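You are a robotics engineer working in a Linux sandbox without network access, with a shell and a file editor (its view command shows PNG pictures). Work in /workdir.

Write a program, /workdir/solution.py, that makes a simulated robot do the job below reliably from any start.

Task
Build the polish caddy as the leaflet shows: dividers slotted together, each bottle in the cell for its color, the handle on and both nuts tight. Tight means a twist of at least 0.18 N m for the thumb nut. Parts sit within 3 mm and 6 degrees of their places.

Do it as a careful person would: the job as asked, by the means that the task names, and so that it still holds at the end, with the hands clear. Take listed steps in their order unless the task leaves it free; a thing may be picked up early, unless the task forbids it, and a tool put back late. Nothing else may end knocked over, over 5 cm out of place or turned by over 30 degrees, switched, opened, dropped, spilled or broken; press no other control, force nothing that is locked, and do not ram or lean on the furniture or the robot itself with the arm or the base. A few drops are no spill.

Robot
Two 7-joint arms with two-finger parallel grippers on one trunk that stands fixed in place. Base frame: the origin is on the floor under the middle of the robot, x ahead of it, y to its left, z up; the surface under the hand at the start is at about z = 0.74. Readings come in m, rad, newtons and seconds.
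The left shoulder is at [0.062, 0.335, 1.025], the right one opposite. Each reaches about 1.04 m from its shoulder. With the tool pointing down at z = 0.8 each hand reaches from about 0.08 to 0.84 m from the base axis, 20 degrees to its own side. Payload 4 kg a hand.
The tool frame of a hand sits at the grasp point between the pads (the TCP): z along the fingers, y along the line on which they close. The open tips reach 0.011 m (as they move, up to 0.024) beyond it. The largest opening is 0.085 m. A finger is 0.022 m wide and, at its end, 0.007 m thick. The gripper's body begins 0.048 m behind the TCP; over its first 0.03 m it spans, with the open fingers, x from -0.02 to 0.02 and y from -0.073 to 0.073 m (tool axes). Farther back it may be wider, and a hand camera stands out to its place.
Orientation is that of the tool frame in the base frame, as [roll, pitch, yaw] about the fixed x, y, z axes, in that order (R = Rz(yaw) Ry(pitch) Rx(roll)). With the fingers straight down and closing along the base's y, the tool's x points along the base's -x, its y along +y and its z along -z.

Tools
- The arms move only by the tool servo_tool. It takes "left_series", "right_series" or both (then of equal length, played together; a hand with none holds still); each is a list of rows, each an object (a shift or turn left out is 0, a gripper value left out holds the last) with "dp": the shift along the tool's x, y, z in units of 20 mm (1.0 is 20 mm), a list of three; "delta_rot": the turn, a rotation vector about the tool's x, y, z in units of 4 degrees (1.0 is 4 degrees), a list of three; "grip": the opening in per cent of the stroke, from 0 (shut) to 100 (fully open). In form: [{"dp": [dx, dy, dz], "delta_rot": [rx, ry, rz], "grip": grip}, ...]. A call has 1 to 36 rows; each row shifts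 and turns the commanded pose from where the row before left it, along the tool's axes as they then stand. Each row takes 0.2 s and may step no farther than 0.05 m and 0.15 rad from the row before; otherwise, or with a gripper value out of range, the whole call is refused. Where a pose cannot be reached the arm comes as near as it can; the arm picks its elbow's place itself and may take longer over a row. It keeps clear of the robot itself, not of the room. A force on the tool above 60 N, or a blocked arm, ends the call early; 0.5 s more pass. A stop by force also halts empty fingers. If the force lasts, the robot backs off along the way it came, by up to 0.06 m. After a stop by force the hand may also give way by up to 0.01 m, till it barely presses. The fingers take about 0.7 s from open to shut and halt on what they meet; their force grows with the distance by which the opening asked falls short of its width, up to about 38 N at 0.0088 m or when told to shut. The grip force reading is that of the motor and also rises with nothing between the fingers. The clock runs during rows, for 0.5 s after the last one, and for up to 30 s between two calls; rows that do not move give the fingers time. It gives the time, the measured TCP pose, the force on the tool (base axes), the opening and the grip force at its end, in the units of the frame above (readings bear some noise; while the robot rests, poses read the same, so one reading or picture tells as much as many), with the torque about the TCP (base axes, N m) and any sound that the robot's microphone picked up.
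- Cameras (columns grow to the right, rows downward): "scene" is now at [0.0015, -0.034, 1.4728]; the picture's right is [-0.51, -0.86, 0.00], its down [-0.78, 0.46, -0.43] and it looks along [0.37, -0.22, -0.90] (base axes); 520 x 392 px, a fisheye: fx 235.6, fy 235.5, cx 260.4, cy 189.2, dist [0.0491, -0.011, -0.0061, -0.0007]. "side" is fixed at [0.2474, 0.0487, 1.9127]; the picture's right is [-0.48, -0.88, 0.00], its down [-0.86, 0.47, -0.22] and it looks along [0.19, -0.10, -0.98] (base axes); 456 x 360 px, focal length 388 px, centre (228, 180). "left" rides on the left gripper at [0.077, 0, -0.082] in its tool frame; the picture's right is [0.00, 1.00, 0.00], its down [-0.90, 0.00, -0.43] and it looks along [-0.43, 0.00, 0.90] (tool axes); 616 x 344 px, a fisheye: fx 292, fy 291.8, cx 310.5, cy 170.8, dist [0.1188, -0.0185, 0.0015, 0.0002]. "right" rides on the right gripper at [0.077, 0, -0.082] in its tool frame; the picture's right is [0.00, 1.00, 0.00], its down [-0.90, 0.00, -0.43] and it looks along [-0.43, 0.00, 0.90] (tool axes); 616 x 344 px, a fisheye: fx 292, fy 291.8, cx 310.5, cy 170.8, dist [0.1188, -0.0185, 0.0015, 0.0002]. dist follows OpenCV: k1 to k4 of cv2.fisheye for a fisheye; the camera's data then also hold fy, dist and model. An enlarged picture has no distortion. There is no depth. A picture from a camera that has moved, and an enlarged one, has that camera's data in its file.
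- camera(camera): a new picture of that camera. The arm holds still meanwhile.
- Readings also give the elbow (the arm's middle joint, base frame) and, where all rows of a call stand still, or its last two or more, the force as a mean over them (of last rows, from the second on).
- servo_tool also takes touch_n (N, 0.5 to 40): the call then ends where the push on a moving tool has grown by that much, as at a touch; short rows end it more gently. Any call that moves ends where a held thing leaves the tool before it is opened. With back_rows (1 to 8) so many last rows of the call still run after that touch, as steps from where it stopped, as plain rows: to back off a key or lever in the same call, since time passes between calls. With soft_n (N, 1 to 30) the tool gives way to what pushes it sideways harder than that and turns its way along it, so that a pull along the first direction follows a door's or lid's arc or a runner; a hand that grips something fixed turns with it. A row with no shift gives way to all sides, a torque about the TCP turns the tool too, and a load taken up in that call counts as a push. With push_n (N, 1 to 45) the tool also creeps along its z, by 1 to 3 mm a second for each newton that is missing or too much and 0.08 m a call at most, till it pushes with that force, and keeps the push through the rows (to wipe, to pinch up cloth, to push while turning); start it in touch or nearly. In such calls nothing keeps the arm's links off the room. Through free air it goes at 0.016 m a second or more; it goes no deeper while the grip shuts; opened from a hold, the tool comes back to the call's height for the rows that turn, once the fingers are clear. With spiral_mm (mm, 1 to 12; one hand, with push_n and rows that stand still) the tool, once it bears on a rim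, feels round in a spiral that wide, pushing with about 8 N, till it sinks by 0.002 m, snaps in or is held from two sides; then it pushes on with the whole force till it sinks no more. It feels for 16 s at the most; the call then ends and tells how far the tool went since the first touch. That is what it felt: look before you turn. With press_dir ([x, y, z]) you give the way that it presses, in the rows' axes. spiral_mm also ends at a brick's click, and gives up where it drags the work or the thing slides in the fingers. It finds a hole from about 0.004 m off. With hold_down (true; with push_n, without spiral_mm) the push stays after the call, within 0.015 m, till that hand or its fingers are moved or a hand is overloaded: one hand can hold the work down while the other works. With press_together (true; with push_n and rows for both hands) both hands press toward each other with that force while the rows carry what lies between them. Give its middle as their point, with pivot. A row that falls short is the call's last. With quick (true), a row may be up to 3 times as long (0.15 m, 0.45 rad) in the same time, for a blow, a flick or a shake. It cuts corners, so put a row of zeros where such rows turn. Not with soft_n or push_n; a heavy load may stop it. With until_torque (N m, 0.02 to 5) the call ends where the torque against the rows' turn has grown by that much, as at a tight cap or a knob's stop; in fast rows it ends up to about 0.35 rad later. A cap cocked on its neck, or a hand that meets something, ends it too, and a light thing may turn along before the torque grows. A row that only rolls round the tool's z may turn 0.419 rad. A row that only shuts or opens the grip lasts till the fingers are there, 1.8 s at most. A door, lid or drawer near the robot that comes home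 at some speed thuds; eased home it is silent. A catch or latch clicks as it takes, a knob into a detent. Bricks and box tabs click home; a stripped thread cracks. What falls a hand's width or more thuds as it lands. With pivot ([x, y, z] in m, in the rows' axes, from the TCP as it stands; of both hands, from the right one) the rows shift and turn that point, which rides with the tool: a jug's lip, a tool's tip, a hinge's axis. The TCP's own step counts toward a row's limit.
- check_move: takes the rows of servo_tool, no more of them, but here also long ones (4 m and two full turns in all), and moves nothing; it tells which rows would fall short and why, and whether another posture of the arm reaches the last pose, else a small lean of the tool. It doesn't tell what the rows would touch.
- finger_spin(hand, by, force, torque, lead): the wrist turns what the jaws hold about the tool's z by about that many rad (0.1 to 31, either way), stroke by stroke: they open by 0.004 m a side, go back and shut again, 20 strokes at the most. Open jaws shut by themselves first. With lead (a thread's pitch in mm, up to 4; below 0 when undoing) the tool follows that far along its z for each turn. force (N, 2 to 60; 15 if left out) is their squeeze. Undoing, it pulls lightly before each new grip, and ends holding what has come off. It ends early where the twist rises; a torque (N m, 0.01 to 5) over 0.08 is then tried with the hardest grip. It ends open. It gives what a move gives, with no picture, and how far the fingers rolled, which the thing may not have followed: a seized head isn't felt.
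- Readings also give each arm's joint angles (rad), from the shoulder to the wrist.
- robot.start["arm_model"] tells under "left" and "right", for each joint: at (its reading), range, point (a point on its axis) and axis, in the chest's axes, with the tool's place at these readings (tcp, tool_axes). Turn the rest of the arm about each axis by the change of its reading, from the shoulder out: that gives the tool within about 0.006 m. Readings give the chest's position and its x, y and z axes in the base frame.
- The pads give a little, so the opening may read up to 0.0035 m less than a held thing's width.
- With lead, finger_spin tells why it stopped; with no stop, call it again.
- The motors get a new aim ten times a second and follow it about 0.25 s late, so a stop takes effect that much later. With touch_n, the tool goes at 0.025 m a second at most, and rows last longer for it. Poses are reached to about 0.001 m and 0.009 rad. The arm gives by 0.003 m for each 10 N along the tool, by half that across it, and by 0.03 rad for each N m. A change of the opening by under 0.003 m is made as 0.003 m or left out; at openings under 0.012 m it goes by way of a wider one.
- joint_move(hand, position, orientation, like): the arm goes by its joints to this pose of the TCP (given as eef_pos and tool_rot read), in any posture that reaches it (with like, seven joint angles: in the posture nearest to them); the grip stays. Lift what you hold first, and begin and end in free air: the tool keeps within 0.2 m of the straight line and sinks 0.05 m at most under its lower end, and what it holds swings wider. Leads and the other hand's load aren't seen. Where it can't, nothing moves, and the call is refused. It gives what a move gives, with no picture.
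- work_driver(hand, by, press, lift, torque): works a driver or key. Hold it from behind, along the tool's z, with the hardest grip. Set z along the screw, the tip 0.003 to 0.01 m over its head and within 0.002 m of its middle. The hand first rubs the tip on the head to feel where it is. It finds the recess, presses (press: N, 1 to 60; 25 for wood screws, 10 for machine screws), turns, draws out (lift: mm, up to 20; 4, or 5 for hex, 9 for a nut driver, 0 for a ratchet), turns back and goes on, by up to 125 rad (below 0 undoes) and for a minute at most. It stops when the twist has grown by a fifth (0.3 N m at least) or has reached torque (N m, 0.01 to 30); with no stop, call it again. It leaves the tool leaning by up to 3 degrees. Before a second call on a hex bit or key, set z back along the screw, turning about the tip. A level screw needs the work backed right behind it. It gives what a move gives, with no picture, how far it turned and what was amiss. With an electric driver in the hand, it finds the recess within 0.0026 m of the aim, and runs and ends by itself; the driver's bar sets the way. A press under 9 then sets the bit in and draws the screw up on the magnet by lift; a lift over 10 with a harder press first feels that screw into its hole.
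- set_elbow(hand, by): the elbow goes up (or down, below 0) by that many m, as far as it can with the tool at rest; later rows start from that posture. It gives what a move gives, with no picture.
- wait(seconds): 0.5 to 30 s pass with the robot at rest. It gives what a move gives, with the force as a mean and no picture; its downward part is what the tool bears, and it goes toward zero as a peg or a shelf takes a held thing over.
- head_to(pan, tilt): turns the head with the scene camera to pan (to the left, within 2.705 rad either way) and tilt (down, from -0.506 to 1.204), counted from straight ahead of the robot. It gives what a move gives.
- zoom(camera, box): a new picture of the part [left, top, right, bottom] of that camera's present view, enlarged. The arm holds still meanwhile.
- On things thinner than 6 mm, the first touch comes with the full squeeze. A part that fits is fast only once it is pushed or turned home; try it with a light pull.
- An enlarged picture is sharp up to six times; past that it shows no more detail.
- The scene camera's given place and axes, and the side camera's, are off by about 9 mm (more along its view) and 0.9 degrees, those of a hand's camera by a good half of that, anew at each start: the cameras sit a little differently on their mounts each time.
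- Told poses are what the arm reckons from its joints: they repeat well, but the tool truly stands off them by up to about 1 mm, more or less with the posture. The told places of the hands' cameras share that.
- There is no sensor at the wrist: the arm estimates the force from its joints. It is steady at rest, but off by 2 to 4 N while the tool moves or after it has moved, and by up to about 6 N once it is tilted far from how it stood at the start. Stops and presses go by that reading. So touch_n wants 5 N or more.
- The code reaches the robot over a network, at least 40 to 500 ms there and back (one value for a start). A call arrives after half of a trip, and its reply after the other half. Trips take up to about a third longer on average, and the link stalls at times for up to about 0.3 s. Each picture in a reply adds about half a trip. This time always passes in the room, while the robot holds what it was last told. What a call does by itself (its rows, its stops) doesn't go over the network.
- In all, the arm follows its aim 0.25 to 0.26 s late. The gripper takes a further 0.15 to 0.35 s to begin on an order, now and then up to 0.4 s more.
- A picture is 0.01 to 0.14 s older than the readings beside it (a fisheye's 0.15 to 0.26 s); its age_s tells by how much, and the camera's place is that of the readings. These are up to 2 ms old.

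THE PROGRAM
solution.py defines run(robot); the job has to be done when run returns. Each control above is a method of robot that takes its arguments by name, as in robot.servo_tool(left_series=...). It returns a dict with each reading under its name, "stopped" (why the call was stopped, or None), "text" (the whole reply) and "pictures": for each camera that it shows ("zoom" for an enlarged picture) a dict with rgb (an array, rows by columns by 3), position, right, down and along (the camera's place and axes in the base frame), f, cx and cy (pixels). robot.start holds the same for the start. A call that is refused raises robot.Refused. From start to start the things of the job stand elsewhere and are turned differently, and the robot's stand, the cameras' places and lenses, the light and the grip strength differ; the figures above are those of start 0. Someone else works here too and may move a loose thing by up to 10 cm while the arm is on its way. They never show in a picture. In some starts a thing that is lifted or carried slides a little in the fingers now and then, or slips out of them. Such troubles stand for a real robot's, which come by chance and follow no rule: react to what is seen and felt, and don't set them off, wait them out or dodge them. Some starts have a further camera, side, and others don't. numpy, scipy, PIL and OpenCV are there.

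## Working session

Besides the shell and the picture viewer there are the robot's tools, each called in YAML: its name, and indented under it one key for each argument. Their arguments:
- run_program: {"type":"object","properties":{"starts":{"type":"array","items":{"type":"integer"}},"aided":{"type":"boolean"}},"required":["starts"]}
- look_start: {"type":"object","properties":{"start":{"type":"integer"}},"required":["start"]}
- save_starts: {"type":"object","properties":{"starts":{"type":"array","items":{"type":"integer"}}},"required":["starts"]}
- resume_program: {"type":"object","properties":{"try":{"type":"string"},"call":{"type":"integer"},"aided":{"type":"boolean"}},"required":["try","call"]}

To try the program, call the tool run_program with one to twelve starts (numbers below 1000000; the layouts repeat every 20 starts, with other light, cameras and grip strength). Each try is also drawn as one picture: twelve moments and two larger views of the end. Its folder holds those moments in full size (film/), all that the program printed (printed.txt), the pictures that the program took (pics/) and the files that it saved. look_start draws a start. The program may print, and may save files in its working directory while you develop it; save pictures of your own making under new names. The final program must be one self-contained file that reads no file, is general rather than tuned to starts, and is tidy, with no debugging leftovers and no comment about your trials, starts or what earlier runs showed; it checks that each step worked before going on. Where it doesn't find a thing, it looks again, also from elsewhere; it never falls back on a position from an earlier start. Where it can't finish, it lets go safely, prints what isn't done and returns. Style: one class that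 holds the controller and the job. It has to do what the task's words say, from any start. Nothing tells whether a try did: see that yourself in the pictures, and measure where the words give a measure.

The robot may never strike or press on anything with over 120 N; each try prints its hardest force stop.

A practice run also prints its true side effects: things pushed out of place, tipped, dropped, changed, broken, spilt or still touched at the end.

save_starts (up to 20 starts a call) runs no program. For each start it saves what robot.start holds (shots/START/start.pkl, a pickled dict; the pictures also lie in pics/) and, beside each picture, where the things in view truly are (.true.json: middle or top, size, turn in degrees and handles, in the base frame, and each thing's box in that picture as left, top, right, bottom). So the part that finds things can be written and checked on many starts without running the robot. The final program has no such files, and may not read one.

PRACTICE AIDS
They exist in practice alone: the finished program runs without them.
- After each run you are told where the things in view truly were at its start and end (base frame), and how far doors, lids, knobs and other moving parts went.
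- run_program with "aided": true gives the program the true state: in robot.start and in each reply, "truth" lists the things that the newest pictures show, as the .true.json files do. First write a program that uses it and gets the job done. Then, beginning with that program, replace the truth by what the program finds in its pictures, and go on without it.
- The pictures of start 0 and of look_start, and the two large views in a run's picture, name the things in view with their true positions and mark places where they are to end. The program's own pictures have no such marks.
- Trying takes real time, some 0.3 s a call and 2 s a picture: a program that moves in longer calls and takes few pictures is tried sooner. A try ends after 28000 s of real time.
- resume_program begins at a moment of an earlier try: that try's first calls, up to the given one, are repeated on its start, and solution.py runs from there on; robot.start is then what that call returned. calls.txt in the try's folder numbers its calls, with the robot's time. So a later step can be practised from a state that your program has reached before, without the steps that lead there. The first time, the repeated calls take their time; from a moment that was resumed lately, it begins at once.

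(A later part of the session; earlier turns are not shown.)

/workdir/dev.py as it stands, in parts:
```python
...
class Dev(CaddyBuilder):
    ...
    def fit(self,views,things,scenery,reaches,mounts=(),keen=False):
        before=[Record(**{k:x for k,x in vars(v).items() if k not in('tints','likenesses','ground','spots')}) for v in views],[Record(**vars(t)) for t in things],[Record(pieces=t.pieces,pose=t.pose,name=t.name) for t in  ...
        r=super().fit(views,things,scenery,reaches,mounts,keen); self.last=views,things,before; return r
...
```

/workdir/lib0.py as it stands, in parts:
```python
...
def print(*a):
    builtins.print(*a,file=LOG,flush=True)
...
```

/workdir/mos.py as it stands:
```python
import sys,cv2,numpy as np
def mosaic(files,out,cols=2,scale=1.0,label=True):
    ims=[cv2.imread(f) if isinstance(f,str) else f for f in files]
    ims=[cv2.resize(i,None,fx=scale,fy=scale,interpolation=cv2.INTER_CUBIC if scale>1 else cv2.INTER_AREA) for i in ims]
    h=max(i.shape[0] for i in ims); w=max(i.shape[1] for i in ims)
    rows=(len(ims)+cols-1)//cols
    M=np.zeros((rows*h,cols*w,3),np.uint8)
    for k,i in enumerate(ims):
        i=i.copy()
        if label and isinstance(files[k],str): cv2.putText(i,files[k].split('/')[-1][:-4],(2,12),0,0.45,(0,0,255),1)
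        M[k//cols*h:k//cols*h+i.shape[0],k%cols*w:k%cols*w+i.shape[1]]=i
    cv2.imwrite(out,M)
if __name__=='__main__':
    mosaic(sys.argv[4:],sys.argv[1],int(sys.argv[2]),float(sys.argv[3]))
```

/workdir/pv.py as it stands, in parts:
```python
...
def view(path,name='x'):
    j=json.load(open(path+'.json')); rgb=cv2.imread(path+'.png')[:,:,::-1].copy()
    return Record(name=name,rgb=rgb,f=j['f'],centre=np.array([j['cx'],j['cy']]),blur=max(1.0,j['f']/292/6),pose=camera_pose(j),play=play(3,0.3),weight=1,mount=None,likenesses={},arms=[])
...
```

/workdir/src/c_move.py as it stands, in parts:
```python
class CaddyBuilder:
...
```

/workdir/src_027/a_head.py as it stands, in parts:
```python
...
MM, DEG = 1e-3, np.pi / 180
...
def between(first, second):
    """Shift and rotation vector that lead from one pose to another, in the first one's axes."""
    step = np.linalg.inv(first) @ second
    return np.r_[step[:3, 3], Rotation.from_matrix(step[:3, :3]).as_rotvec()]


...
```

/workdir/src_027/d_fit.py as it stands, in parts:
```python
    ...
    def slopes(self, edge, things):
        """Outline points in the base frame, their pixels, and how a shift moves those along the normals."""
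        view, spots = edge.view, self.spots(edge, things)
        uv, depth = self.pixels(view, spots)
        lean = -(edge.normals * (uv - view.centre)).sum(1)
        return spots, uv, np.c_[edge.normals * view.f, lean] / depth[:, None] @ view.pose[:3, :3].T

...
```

View /tmp/a.png

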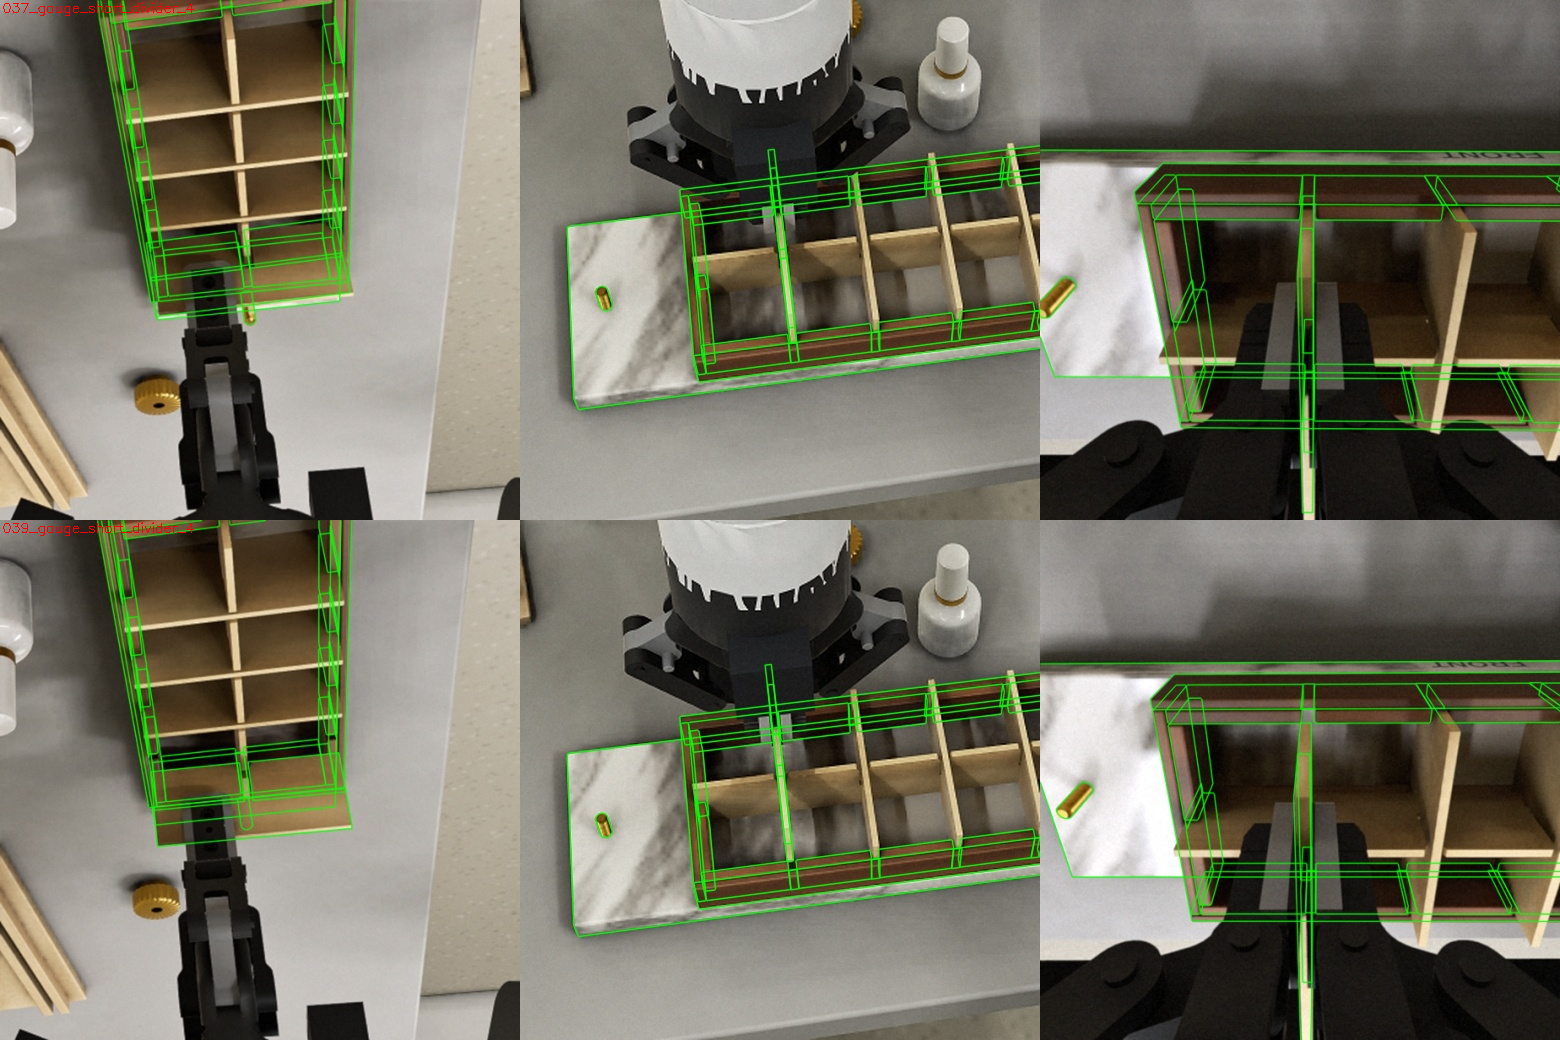

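```bash
cd /workdir; grep -n "PLAN\|LOST" runs/029_start43/log.txt | head -30; awk '/PLAN.*short divider 3/{c++} c>=1' runs/029_start43/log.txt | grep -v "      lower" | cut -c1-200 | head -90
```

```text
25:PLAN #50 t82 long divider at (498.8,211.4,8.0,-73.1) left g5/9 w3 lean 10 effort 3.4 
48:PLAN #101 t201 short divider 1 at (466.6,140.7,8.0,-73.2) left g4/18 w3 lean 0 effort 4.7 
75:PLAN #156 t294 short divider 2 at (433.0,251.8,8.0,-73.2) left g4/18 w3 lean 0 effort 4.8 
102:PLAN #211 t392 short divider 3 at (418.6,126.0,8.0,-73.3) right g4/18 w3 lean 0 effort 4.6 
106:  #223 LOST short divider 3 (418.9,125.6,88.2,106.8)
115:PLAN #241 t441 short divider 3 at (417.9,124.4,5.5,-73.4) right g4/18 w3 lean 10 effort 6.7 
216:PLAN #418 t729 short divider 3 at (404.7,-499.5,341.5,-101.5) right g4/18 w3 lean 28 effort 3.2 
319:PLAN #591 t965 short divider 3 at (402.7,-500.2,340.3,-101.8) right g4/18 w3 lean 27 effort 201.3 stop (396.0,-146.0,0.0,0.0) tilt 0 1s
330:PLAN #615 t997 short divider 3 at (396.1,-144.0,1.5,179.7) right g105/18 w38 lean 0 effort 35.4 handover (444.0,-14.6,260.8,0.0) tilt 45 5s
338:PLAN #653 t1136 short divider 3 at (402.6,490.1,335.4,100.3) left g4/18 w3 lean 33 effort 3.7 
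339:  #654 LOST short divider 3 (602.1,351.3,233.2,63.6)
348:PLAN #671 t1155 short divider 3 at (675.1,313.7,1.5,-172.6) left g92/18 w38 lean 0 effort 36.0 handover (462.5,9.7,260.8,-30.0) tilt 45 2s
356:PLAN #709 t1288 short divider 3 at (399.7,-505.2,330.5,-102.3) right g4/18 w3 lean 30 effort 3.2 
381:PLAN #753 t1361 short divider 4 at (385.4,237.1,8.0,-73.1) right g4/18 w3 lean 0 effort 4.8 
409:PLAN #809 t1464 pink bottle at (379.3,-315.1,-0.0,-9.3) right g3/9 w17 lean 0 effort 2.7 
429:PLAN #852 t1553 purple bottle at (581.8,-356.8,-0.0,-27.2) right g4/9 w17 lean 10 effort 3.3 
448:PLAN #896 t1640 blue bottle at (767.1,-295.3,-0.0,19.9) right g4/9 w17 lean 10 effort 4.0 
468:PLAN #939 t1720 white bottle at (616.3,-515.4,0.0,23.2) right g3/9 w17 lean 0 effort 3.4 
488:PLAN #982 t1799 black bottle at (379.7,3.8,-0.0,9.3) right g4/9 w17 lean 10 effort 3.1 
508:PLAN #1025 t1881 red bottle at (528.4,-495.8,-0.0,2.8) right g3/9 w17 lean 0 effort 2.7 
528:PLAN #1068 t1961 orange bottle at (364.4,-568.6,-0.0,31.6) right g3/9 w17 lean 0 effort 3.3 
548:PLAN #1111 t2040 yellow bottle at (427.6,-549.0,-0.0,-7.2) right g3/9 w17 lean 0 effort 3.3 
568:PLAN #1154 t2116 green bottle at (710.9,-261.7,-0.0,27.3) right g3/9 w17 lean 0 effort 3.7 
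588:PLAN #1197 t2195 teal bottle at (412.6,-378.6,-0.0,-17.7) right g3/9 w17 lean 0 effort 3.4 
607:PLAN #1240 t2269 handle at (644.9,-150.6,8.0,90.0) right g4/9 w18 lean 0 effort 3.0 
626:PLAN #1283 t2347 nut 1 at (389.2,-252.5,-0.0,24.5) right g0/1 w26 lean 15 effort 5.7 
737:PLAN #1894 t3340 nut 2 at (593.0,119.5,0.0,-14.4) left g0/1 w26 lean 15 effort 6.5 
PLAN #211 t392 short divider 3 at (418.6,126.0,8.0,-73.3) right g4/18 w3 lean 0 effort 4.6 
  [23] #216 confirm rack True 0.87/309 moved [ 0.36  0.4  -0.15]
  [24] #219 confirm rack True 0.86/276 moved [ 0.05 -0.15  0.01]
  #222 pick True 0.0027
  #223 LOST short divider 3 (418.9,125.6,88.2,106.8)
     #223 t428 right z131.2 hd107 w0.0 F[1.8, -1.2, 1.6] T[0.13, 0.25, 0.05] stopped in row 2 (right hand): the held thing left the tool; the commanded pose is now the measured one 
   TRUTH 223 short divider [0.424, 0.115, 0.767] -73.0 5
  TRAVEL right False [ -91.57 -257.21  -10.2     0.04    0.16 -105.6 ] [ 27.  54. -50.  73.  41.  71.  29.]
   rest right [ 27.  54. -50.  73.  41.  71.  29.] [-58.  21. -17.  76. -19.  99. -61.]
  [25] #235 inspect (424.7,112.9,28.7,-79.1) -> (414.8,108.6,30.1,-67.4) tilt 119 match 0.50 merit 0.54
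  [26] #238 inspect (425.6,170.3,47.7,121.4) -> (425.5,105.1,15.7,123.2) tilt 80 match 0.46 merit 0.42
  [27] #241 inspect (418.6,126.0,8.0,-73.3) -> (417.9,124.4,5.5,-73.4) tilt 10 match 0.75 merit 0.72
  rummage short divider 3 True (417.9,124.4,5.5,-73.4) tilt 10 on rack 52s
PLAN #241 t441 short divider 3 at (417.9,124.4,5.5,-73.4) right g4/18 w3 lean 10 effort 6.7 
  [29] #246 confirm rack True 0.85/299 moved [ 0.68  0.47 -0.19]
  [30] #249 confirm rack True 0.81/268 moved [-0.06  0.06 -0.02]
  #252 pick True 0.0027
  [31] #259 gauge ok base 0.78/1075 [ 1.32 -1.   -2.91 -0.22] body 0.39/224 [-0.11 -0.31  1.23  0.28  1.7  -0.16] rel [ 1.94  1.41 65.75  0.66 -1.77  0.36]
  [32] #266 gauge FAIL base 0.80/1249 [-1.31  0.19  0.37  0.39] body 0.19/208 [-1.67 -0.12 -1.38  0.38  0.56 -0.03] rel [-1.01 -1.2  29.56  0.1   0.18 -0.13]
  #266 insert False height 30.0
  [33] #271 gauge ok base 0.79/1131 [ 0.42 -0.04 -3.32  0.08] body 0.43/198 [-3.82  0.12 -2.08  0.19 -1.64 -0.17] rel [-5.11 -0.38 69.01  0.39  1.63  0.23]
  [34] #278 gauge ok base 0.81/1200 [-1.7   0.09  0.24  0.29] body 0.52/180 [-1.02 -0.16 -2.52 -0.2   0.34 -0.08] rel [-2.49 -0.97 31.22 -0.5   0.05 -0.26]
     #288 t562 right z78.2 hd1 w2.7 F[1.6, -0.3, 0.7] T[0.01, 0.43, 0.05] stopped in row 2 (right hand): the force on the tool changed by as much as was asked; the commanded pose now lies on the row's
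  [35] #292 gauge ok base 0.82/1165 [-0.19 -0.09  0.36 -0.02] body 0.79/179 [-4.94  0.01 -0.03 -0.26 -0.45  0.32] rel [-6.31 -0.92 24.23 -0.46  0.51 -0.44]
  #292 insert False height 24.6
  [36] #297 gauge ok base 0.84/1124 [-0.03  0.19  0.24 -0.1 ] body 0.84/199 [-0.12 -0.19 -0.1   0.19  0.42  0.22] rel [-6.09 -0.72 63.67 -0.42  0.21 -0.57]
  [37] #304 gauge ok base 0.83/1098 [ 0.19 -0.1   0.45  0.1 ] body 0.71/178 [ 0.14  0.11  0.02 -0.06 -0.69 -0.12] rel [ 0.5  -0.51 33.11  0.08  0.79 -0.03]
  [38] #318 gauge ok base 0.84/1022 [ 0.24 -0.01  0.08 -0.01] body 0.74/153 [-0.38  0.17  0.15  0.05  0.14 -0.1 ] rel [ 0.42  0.27 22.16  0.47  0.    0.08]
  #318 insert False height 22.2
  [39] #323 gauge ok base 0.84/1266 [-0.14  0.1   0.08 -0.03] body 0.85/184 [ 0.21 -0.15  0.27 -0.06  0.64  0.12] rel [ 0.54 -0.08 61.88  0.42 -0.51 -0.01]
  [40] #330 gauge ok base 0.83/1049 [-0.12 -0.12  0.27  0.07] body 0.75/164 [ 0.17 -0.   -0.41 -0.04 -0.77 -0.01] rel [-0.72  0.12 32.87  0.09  0.83 -0.07]
  [41] #338 gauge ok base 0.84/1029 [ 0.25 -0.    0.24 -0.09] body 0.73/158 [-0.34  0.08  0.07 -0.02  0.1  -0.04] rel [ 0.38  0.12 22.24  0.39 -0.34 -0.05]
  #338 insert False height 22.5
  [42] #343 gauge ok base 0.83/1263 [-0.17  0.03  0.36  0.07] body 0.83/181 [ 0.16 -0.1   0.31  0.12  0.72  0.08] rel [ 0.39 -0.21 61.47  0.44 -0.77 -0.08]
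  [43] #350 gauge ok base 0.82/1095 [ 0.08 -0.1   0.47  0.02] body 0.74/167 [ 0.21  0.02 -0.37 -0.11 -0.78 -0.03] rel [-1.02  0.67 33.63  0.1   0.95 -0.08]
  [44] #358 gauge ok base 0.83/1028 [ 0.25  0.1   0.16 -0.04] body 0.73/155 [-0.41  0.13  0.13 -0.02  0.09 -0.08] rel [ 0.4   0.26 22.23 -0.11 -0.29  0.04]
  #358 insert False height 22.4
  [45] #363 gauge ok base 0.84/1257 [-0.36  0.33  0.19  0.01] body 0.83/181 [ 0.24 -0.01  0.21 -0.01  0.68 -0.05] rel [ 0.36  0.11 61.79 -0.12 -0.82  0.08]
  [46] #370 gauge ok base 0.83/1081 [ 0.   -0.34  0.45  0.04] body 0.76/166 [ 0.15 -0.09 -0.34 -0.03 -0.73  0.09] rel [-0.74  0.63 33.54  0.02  0.42 -0.05]
  [47] #384 gauge ok base 0.83/1037 [-0.04 -0.13  0.2  -0.04] body 0.77/154 [-0.31  0.1   0.17  0.05  0.11 -0.06] rel [-0.63  0.18 22.12  0.11 -0.    0.05]
  #384 insert False height 22.3
  [48] #389 gauge ok base 0.83/1247 [0.14 0.03 0.14 0.  ] body 0.81/186 [ 0.06 -0.1   0.24  0.01  0.83  0.03] rel [-0.85 -0.17 61.33  0.   -0.56  0.03]
  [49] #396 gauge ok base 0.84/1054 [-0.25  0.15  0.39  0.03] body 0.74/168 [ 0.19  0.04 -0.26  0.03 -0.84 -0.01] rel [ 0.52  0.19 33.23  0.18  0.73  0.01]
  [50] #410 gauge ok base 0.82/1067 [ 0.47 -0.25  0.45 -0.03] body 0.73/165 [-0.46  0.07 -0.24  0.34  1.33 -0.06] rel [ 1.43  0.78 22.97  0.58 -2.21 -0.01]
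  #410 insert False height 23.4
PLAN #418 t729 short divider 3 at (404.7,-499.5,341.5,-101.5) right g4/18 w3 lean 28 effort 3.2 
  [52] #424 gauge ok base 0.84/1280 [-0.06 -0.76  0.01  0.15] body 0.90/187 [ 0.17  0.02  0.38 -0.35  0.63 -0.01] rel [ 1.27 -0.14 64.06 -0.27 -0.4  -0.24]
  [53] #431 gauge ok base 0.85/1048 [ 0.32 -0.34  0.2   0.07] body 0.81/172 [-0.08 -0.16 -0.04 -0.04 -0.06  0.23] rel [ 0.67 -0.29 33.39  0.2  -0.47 -0.43]
     #435 t762 right z76.4 hd2 w2.7 F[1.3, 0.8, 1.7] T[-0.11, 0.26, 0.01] stopped in row 2 (right hand): the force on the tool changed by as much as was asked; the commanded pose now lies on the row's
  [54] #440 gauge ok base 0.84/1027 [ 0.01  0.05  0.17 -0.14] body 0.69/138 [-0.21  0.16 -0.29  0.1  -0.45 -0.13] rel [ 0.42  0.35 22.63  0.27  0.25  0.47]
  #440 insert False height 22.8
  [55] #445 gauge ok base 0.84/1257 [-0.45  0.06  0.09  0.05] body 0.85/183 [ 0.25 -0.22  0.23 -0.03  0.64  0.2 ] rel [-0.07 -0.38 61.14 -0.24 -0.13 -0.17]
  [56] #452 gauge ok base 0.84/1063 [0.02 0.05 0.33 0.02] body 0.79/168 [ 0.24  0.08 -0.39 -0.1  -0.83 -0.09] rel [ 0.16  0.1  33.23  0.18  0.68 -0.1 ]
     #462 t796 right z76.3 hd1 w2.7 F[4.0, -0.7, 2.1] T[0.04, 0.56, 0.04] stopped in row 2 (right hand): the force on the tool changed by as much as was asked; the commanded pose now lies on the row's
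  [57] #467 gauge ok base 0.84/1035 [ 0.66 -0.2   0.1  -0.03] body 0.71/151 [-0.32  0.08  0.12  0.3  -1.21 -0.09] rel [-0.65  0.75 22.41  0.27  0.9  -0.05]
  #467 insert False height 22.5
  [58] #472 gauge ok base 0.83/1255 [-0.42  0.17 -0.01  0.1 ] body 0.89/179 [ 0.38 -0.22  0.09 -0.25  0.41  0.21] rel [-0.63  1.02 61.16  0.01  0.78 -0.23]
  [59] #479 gauge ok base 0.85/1037 [-0.24 -0.32  0.13 -0.08] body 0.71/167 [ 0.02  0.12 -0.29 -0.11 -0.51 -0.15] rel [ 0.47 -0.37 32.75 -0.19  0.38 -0.11]
  [60] #493 gauge ok base 0.84/1025 [ 0.29  0.14  0.28 -0.01] body 0.72/169 [-0.29  0.16  0.06  0.42  0.18 -0.12] rel [ 0.43  0.65 22.47  0.64 -0.36  0.54]
  #493 insert False height 22.8
  [61] #498 gauge ok base 0.83/1249 [-0.19 -0.14  0.05  0.02] body 0.87/178 [ 0.36 -0.21  0.07 -0.28  0.14  0.2 ] rel [ 0.29 -0.15 61.12  0.33 -0.16  0.37]
  [62] #505 gauge ok base 0.82/1089 [-0.04  0.15  0.45  0.01] body 0.75/175 [-0.    0.05 -0.14 -0.05 -0.24 -0.07] rel [-0.91 -0.42 32.99 -0.02  0.59  0.37]
  [63] #513 gauge ok base 0.84/1032 [ 0.31 -0.05  0.12 -0.07] body 0.71/156 [-0.47 -0.14 -0.07  0.19  0.    0.18] rel [-0.22  0.18 22.6   0.01 -0.   -0.2 ]
  #513 insert False height 22.7
  [64] #518 gauge ok base 0.83/1255 [-0.32  0.14  0.    0.  ] body 0.82/190 [ 0.32 -0.05  0.45  0.06  0.66  0.11] rel [-0.2   0.26 61.37  0.11 -0.41 -0.31]
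  [65] #525 gauge ok base 0.84/1033 [-0.01  0.14  0.21  0.09] body 0.71/175 [ 0.19  0.06 -0.45 -0.39 -0.78 -0.13] rel [-0.88 -0.64 32.47 -0.61  0.87  0.24]
  [66] #533 gauge ok base 0.84/1028 [ 0.31 -0.19  0.31 -0.1 ] body 0.69/173 [-0.32  0.05  0.02  0.29  0.12 -0.04] rel [ 0.42  1.09 22.49  0.59 -0.53  0.26]
  #533 insert False height 22.8
  [67] #538 gauge ok base 0.83/1255 [-0.45  0.08  0.2   0.06] body 0.86/186 [ 0.28 -0.04  0.06 -0.1   0.2   0.01] rel [ 0.24  0.41 61.35  0.42 -0.36  0.3 ]
  [68] #545 gauge ok base 0.83/1084 [0.29 0.06 0.48 0.05] body 0.72/178 [ 0.06  0.09 -0.09 -0.05 -0.24 -0.13] rel [-1.13 -0.02 32.98 -0.04 -0.09 -0.07]
  [69] #559 gauge ok base 0.84/1031 [ 0.16 -0.14  0.26 -0.07] body 0.70/151 [-0.42  0.1   0.08  0.27  0.16 -0.13] rel [-0.73  0.71 22.58  0.26 -0.47  0.07]
  #559 insert False height 22.8
  [70] #564 gauge ok base 0.83/1253 [-0.25  0.    0.28 -0.02] body 0.86/186 [ 0.43 -0.11  0.01 -0.13  0.01  0.15] rel [-0.18  0.57 61.12  0.12 -0.15 -0.06]
  [71] #571 gauge ok base 0.83/1088 [-0.14 -0.12  0.47  0.07] body 0.70/164 [-0.06  0.04 -0.06 -0.2  -0.06 -0.08] rel [ 0.41 -0.31 32.84 -0.14 -0.04  0.01]
  [72] #583 gauge ok base 0.84/1019 [ 0.34  0.09  0.02 -0.05] body 0.72/162 [-0.59  0.17 -0.07  0.18  1.75 -0.07] rel [ 2.21  0.97 23.12  0.33 -2.2   0.3 ]
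  #583 insert False height 23.2
  ASIDE
PLAN #591 t965 short divider 3 at (402.7,-500.2,340.3,-101.8) right g4/18 w3 lean 27 effort 201.3 stop (396.0,-146.0,0.0,0.0) tilt 0 1s
     #594 t982 right z40.1 hd0 w2.7 F[3.3, -0.7, -0.3] T[0.19, 0.52, 0.21] stopped in row 8 (right hand): the force on the tool changed by as much as was asked; the commanded pose now lies on the row'
     #595 t984 right z40.0 hd0 w2.7 F[3.4, -0.4, 0.4] T[0.07, 0.54, 0.18] stopped in row 2 (right hand): the force on the tool changed by as much as was asked; the commanded pose now lies on the row's
   TRUTH 596 short divider [0.396, -0.144, 0.759] 180.0 6
   TRUTH 597 short divider [0.397, -0.125, 0.741] 180.0 90
   rest right [  7.  31. -29. 114.  21.  41. -49.] [-54.  19. -10.  77. -21.  99. -59.]
  [74] #609 inspect (397.7,-143.3,1.1,-177.4) -> (396.1,-144.0,1.7,179.7) tilt 90 match 0.96 merit 1.69
  [75] #612 inspect (368.6,-133.5,49.6,60.7) -> (396.1,-144.1,1.8,179.7) tilt 90 match 0.96 merit 1.64
  [76] #615 inspect (418.6,126.0,8.0,-73.3) -> (418.5,144.3,27.5,107.1) tilt 117 match 0.61 merit 0.76
  rummage short divider 3 True (396.1,-144.0,1.5,179.7) tilt 90 on None 75s
PLAN #615 t997 short divider 3 at (396.1,-144.0,1.5,179.7) right g105/18 w38 lean 0 effort 35.4 handover (444.0,-14.6,260.8,0.0) tilt 45 5s
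  [78] #620 confirm short divider 3 True 0.94/235 moved [-0.17  0.   -0.  ]
  [79] #623 confirm short divider 3 True 0.88/231 moved [ 0.12  0.   -0.  ]
```

```bash
cd /workdir; awk '/PLAN.*blue bottle/{c++} /PLAN.*white bottle/{c=0} c>=1' runs/029_start42/log.txt | cut -c1-220 | head -70
```

```text
PLAN #422 t755 blue bottle at (277.6,-372.4,-0.0,-22.8) right g2/9 w17 lean 15 effort 3.7 
  [52] #426 confirm blue bottle True 0.67/200 moved [-0.19  0.57  0.22]
  [53] #429 confirm blue bottle True 0.68/201 moved [-0.08 -0.43  0.24]
  #432 pick True 0.0164
  [54] #439 gauge ok base 0.73/857 [-0.13  1.66 -0.71  0.63] body 0.61/203 [ 0.76 -0.28 -1.7  -0.56 -0.55 -0.01] rel [ 0.39 -1.08 80.06 -0.35  0.32 -0.6 ]
      lower [ 0.68  0.27  0.5  -0.12 -0.14  0.06]
      lower [-0.56 -0.34 -0.93 -0.03 -0.14 -0.05]
      lower [ 0.15  0.44  0.94 -0.12 -0.14  0.06]
  [55] #446 gauge ok base 0.68/843 [-3.05 -1.19 -2.78 -0.24] body 0.51/206 [ 0.47 -0.01 -0.54 -0.02 -0.29  0.01] rel [ 3.05 -0.57 48.62 -0.    0.45  0.19]
      lower [-0.52  0.19 -0.4   0.29  0.24  0.26]
      lower [ 1.33 -0.16  0.07 -0.25 -0.05 -0.07]
      lower [-0.71  0.81  0.37  0.05  0.23 -0.24]
     #450 t810 right z90.8 hd-66 w16.4 F[2.2, -1.7, 0.4] T[0.1, 0.53, 0.19] stopped in row 9 (right hand): the force on the tool changed by as much as was asked; the commanded pose now lies on the row's line, as far alon
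     #451 t811 right z90.8 hd-67 w16.4 F[1.6, -1.2, -1.2] T[0.1, 0.57, 0.26] stopped in row 2 (right hand): the force on the tool changed by as much as was asked; the commanded pose now lies on the row's line, as far alo
      lower [-2.25 -0.21 -9.55  0.15  0.07  0.15]
  #451 insert False height 2.1
  [56] #456 gauge ok base 0.66/858 [ 3.34  0.8  -0.84  0.35] body 0.71/205 [-0.84 -0.08  0.63 -0.24  2.   -0.  ] rel [-1.73  1.04 78.14 -0.61 -1.73 -0.5 ]
      lower [-0.2  -0.27 -0.39  0.38  0.19  0.31]
      lower [ 0.01 -0.32 -0.14 -0.13 -0.1  -0.07]
      lower [ 0.53  1.   -0.21 -0.25 -0.1  -0.07]
  [57] #463 gauge ok base 0.75/803 [-4.54 -1.56 -3.95 -0.51] body 0.48/207 [ 0.59 -0.09 -0.73 -0.14 -0.43  0.02] rel [ 3.32 -1.8  51.37 -0.33  0.46  0.67]
      lower [ 0.16 -0.27  0.58  0.12 -0.18 -0.17]
      lower [-1.2  -0.02 -1.02 -0.1   0.22 -0.18]
     #466 t832 right z128.0 hd-67 w16.4 F[1.9, -2.2, -1.0] T[0.34, 0.36, -0.15] stopped in row 1 (right hand): the force on the tool changed by as much as was asked; the commanded pose now lies on the row's line, as far 
      lower [-0.61 -0.09 -3.37 -0.02  0.23  0.32]
  #466 insert False height 39.5
  [58] #471 gauge ok base 0.72/834 [ 3.67  2.23 -0.97  0.35] body 0.57/208 [-0.51  0.18  0.82  0.6  -0.78 -0.03] rel [-8.44  0.99 77.79  0.59  0.55 -0.8 ]
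      lower [ 0.56  0.7  -0.55  0.08 -0.21 -0.27]
      lower [-0.04 -0.96  0.35 -0.18  0.25 -0.16]
      lower [-0.67  0.05 -0.32  0.04  0.25  0.22]
  [59] #478 gauge ok base 0.72/862 [-2.38 -1.81 -2.88 -0.19] body 0.52/207 [ 0.79  0.   -0.94 -0.18 -0.58 -0.01] rel [ 4.97 -0.02 49.44 -0.35  0.34  0.05]
      lower [ 0.15 -0.24  0.55  0.08 -0.11 -0.07]
      lower [ 0.44  1.03 -0.05  0.05 -0.11  0.04]
      lower [-0.2  -0.96 -0.28  0.04 -0.11 -0.01]
     #482 t855 right z90.1 hd-67 w16.4 F[2.0, -3.3, -2.2] T[0.59, 0.42, 0.19] stopped in row 9 (right hand): the force on the tool changed by as much as was asked; the commanded pose now lies on the row's line, as far al
     #483 t857 right z90.0 hd-67 w16.4 F[0.4, 0.7, -0.5] T[0.0, 0.28, 0.22] stopped in row 2 (right hand): the force on the tool changed by as much as was asked; the commanded pose now lies on the row's line, as far alon
      lower [-1.84  0.22 -9.68  0.04 -0.11 -0.01]
  #483 insert False height 1.5
  [60] #488 gauge ok base 0.66/856 [ 3.01  1.33 -0.74  0.35] body 0.73/205 [-0.66 -0.03  0.74 -0.21 -0.23 -0.01] rel [-2.21  0.06 78.54 -0.16  0.34 -0.29]
      lower [ 0.07 -0.36 -0.27 -0.36  0.06  0.37]
      lower [-0.82  0.86  0.14  0.22 -0.06 -0.29]
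      lower [ 1.12 -0.49  0.09  0.03  0.34 -0.13]
  [61] #495 gauge ok base 0.75/813 [-3.24 -0.93 -2.99 -0.4 ] body 0.54/204 [ 0.89  0.03 -1.04  0.07 -0.65 -0.  ] rel [ 4.17 -1.39 49.76  0.12  0.32  0.57]
      lower [-0.68 -0.    0.08  0.11 -0.32 -0.08]
      lower [ 0.06  0.12 -0.3  -0.1   0.09  0.47]
      lower [-0.04 -0.14 -0.28 -0.16  0.08 -0.03]
     #499 t880 right z90.3 hd-67 w16.4 F[1.4, -0.8, -0.4] T[0.08, 0.01, 0.28] stopped in row 9 (right hand): the force on the tool changed by as much as was asked; the commanded pose now lies on the row's line, as far al
     #500 t882 right z90.3 hd-67 w16.4 F[0.6, -0.7, 0.4] T[0.1, -0.06, 0.18] stopped in row 2 (right hand): the force on the tool changed by as much as was asked; the commanded pose now lies on the row's line, as far alo
      lower [-1.15  0.1  -9.79 -0.01 -0.26 -0.08]
  #500 insert False height 2.0
  [62] #505 gauge ok base 0.67/853 [ 3.21  1.06 -0.64  0.39] body 0.66/199 [-0.89 -0.09  0.86 -0.06  1.27 -0.01] rel [-3.76 -1.22 77.95  0.   -1.24 -0.18]
      lower [-0.24  0.03  0.32  0.16  0.04  0.18]
      lower [-0.52  0.07 -0.23  0.03  0.09 -0.32]
      lower [0.56 1.02 0.3  0.04 0.04 0.12]
  [63] #512 gauge ok base 0.74/830 [-3.07 -1.48 -3.15 -0.37] body 0.52/208 [ 0.6   0.02 -0.68 -0.08 -0.44 -0.  ] rel [ 3.45  0.83 49.95 -0.06  0.28  0.24]
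      lower [ 0.23 -0.55  0.34 -0.12 -0.28 -0.22]
      lower [ 0.04 -0.53 -0.75 -0.3   0.07  0.39]
     #515 t902 right z127.8 hd-67 w16.4 F[1.0, -0.6, 0.5] T[0.18, 0.26, -0.03] stopped in row 1 (right hand): the force on the tool changed by as much as was asked; the commanded pose now lies on the row's line, as far a
      lower [-0.63 -0.2  -2.75 -0.1   0.13  0.27]
  #515 insert False height 39.5
  [64] #520 gauge ok base 0.65/860 [ 2.97  1.28 -0.78  0.45] body 0.73/207 [-0.72  0.05  0.88  0.22  0.51 -0.  ] rel [-4.71  1.55 78.03  0.11 -0.59 -0.75]
      lower [ 0.26 -0.67  0.53  0.03 -0.21  0.31]
      lower [-0.2  -0.64 -0.7  -0.12 -0.22 -0.24]
      lower [ 0.49  1.1   0.13 -0.06  0.47 -0.25]
  [65] #527 gauge ok base 0.76/779 [-4.59 -1.27 -4.02 -0.61] body 0.52/201 [ 0.91 -0.06 -1.07 -0.14 -0.62  0.  ] rel [ 1.94 -1.74 52.01  0.02  0.08  0.88]
      lower [-0.67 -0.03  0.67 -0.07 -0.02  0.08]
      lower [ 0.27 -0.05 -0.91 -0.13 -0.13  0.09]
     #530 t921 right z127.8 hd-67 w16.4 F[2.4, 1.2, -0.9] T[0.01, 0.34, 0.02] stopped in row 1 (right hand): the force on the tool changed by as much as was asked; the commanded pose now lies on the row's line, as far al
      lower [-0.26 -0.17 -3.15  0.26  0.04  0.03]
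  #530 insert False height 39.6
```

```bash
cd /workdir; python3 mos.py /tmp/a.png 1 1.0 runs/029_start42/054_*.jpg runs/029_start42/057_*.jpg; awk '/PLAN.*blue bottle/{c++} /PLAN.*white bottle/{c=0} c>=1' runs/029_start42/log.txt | grep -v "lower\|stopped" | cut -c1-220 | tail -8; grep "calibrate" runs/029_start42/log.txt
```

```text
  #547 insert False height 1.5
PLAN #555 t953 blue bottle at (406.9,-486.3,295.9,-101.6) right g2/9 w17 lean 31 effort 2.2 
  [69] #561 gauge ok base 0.81/921 [-0.12  0.27  0.27  0.07] body 0.88/204 [-0.58  0.07  0.62 -0.09  0.06  0.02] rel [-1.33 -0.01 77.82  0.21  0.09  0.26]
  [70] #568 gauge ok base 0.74/894 [ 0.42 -0.03  0.36  0.02] body 0.80/206 [ 0.1   0.03 -0.2   0.24  0.04 -0.01] rel [ 0.49  0.87 46.89 -0.21 -0.15 -0.06]
  #573 insert True height 0.9
   TRUTH 574 gel polish bottle [0.38, -0.135, 0.792] 156.0 0
  [71] #579 gauge ok base 0.79/1087 [-0.46 -0.51 -0.04  0.05] body 0.66/197 [-1.15 -0.27  0.55 -0.03  0.36  0.34] rel [-0.66  0.23  0.59 -0.01  0.43  0.28]
  sits True
calibrate True (359.4,-133.1,-0.0,83.0) [-0.28 -0.69 -3.51 -0.69 -0.82 -0.03] [ -0.09   3.89 -10.6    0.09   0.25   0.23] [-9.13 18.72  0.66  0.44  0.14  0.43]
```

View /tmp/a.png

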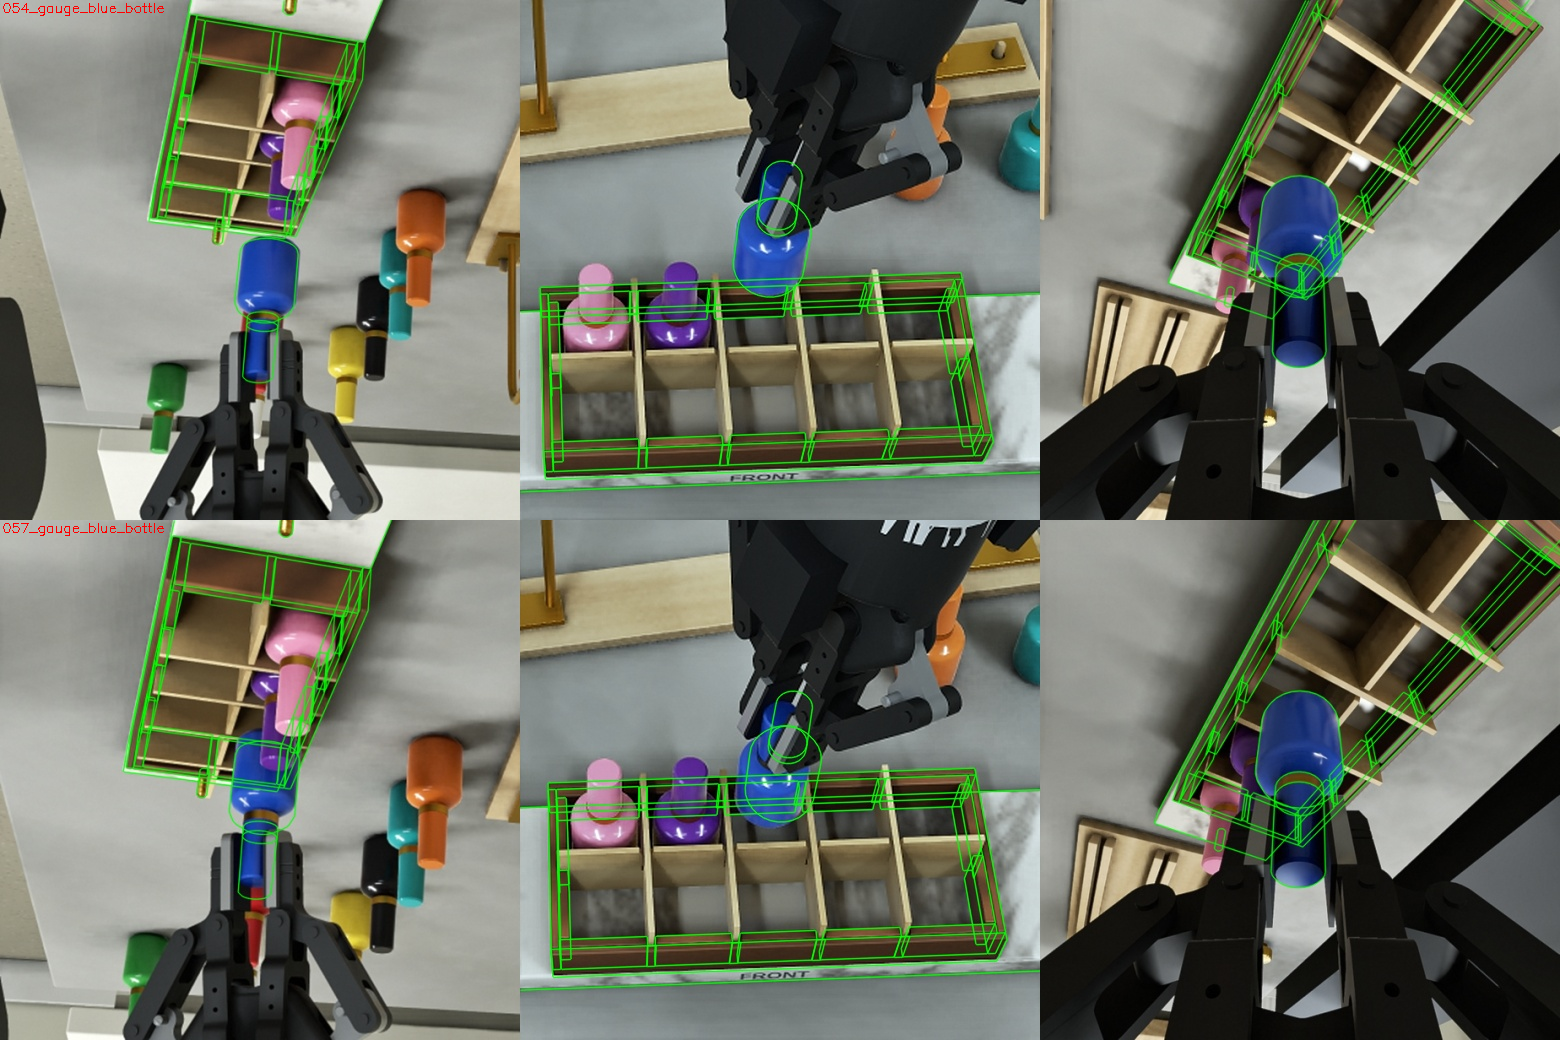

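```bash
cd /workdir; cat > gb.py <<'EOF'
# offline gauge benchmark helpers
import pickle,sys,glob,re,copy,time,os
SRC=os.environ.get('SRC','src')
exec(''.join(open(f).read() for f in sorted(glob.glob(SRC+'/[a-y]*_*.py'))))
np.set_printoptions(precision=2,suppress=True,linewidth=220)
def mm(v): v=np.array(v,float); return np.r_[v[:3]/MM,v[3:]/DEG].round(2)
C=CaddyBuilder.__new__(CaddyBuilder)
def load(run,n): return pickle.load(open(f'runs/{run}/{n:03d}.pkl','rb'))
def show(edges,things,out,scale=1.5):
    ims=[]
    for e in edges:
        im=cv2.resize(np.ascontiguousarray(e.view.rgb[:,:,::-1]),None,fx=scale,fy=scale,interpolation=cv2.INTER_CUBIC)
        uv=C.slopes(e,things)[1]
        for a,b,s,t in zip(uv,e.target,e.strength,e.trust):
            a=tuple(np.int32((a+.5)*scale*16-8)); b=tuple(np.int32((b+.5)*scale*16-8))
            if s>0.2: cv2.line(im,a,b,(0,0,255),1,cv2.LINE_AA,4)
            cv2.circle(im,a,20,(255,0,255) if s<.2 else (0,255,0) if t>.5 else (0,255,255),-1,cv2.LINE_AA,4)
        ims.append(cv2.resize(im,(900,900)))
    cv2.imwrite(out,np.hstack(ims))
EOF
python3 - <<'EOF'
from gb import *
views,things,scen,reaches=load('029_start42',57)
p0=[t.pose for t in things]
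e=C.fit(views,things,scen,reaches)
print([mm(between(a,t.pose)) for a,t in zip(p0,things)],[v.rgb.shape for v in views],reaches)
show(e[1:],things,'/tmp/a.png')
EOF
```

```text
[array([-4.54, -1.56, -3.95,  0.11,  0.11, -0.51]), array([ 0.59, -0.09, -0.73, -0.14, -0.43,  0.02])] [(616, 616, 3), (520, 520, 3), (616, 616, 3)] [0. 0. 0. 0. 0.]
```

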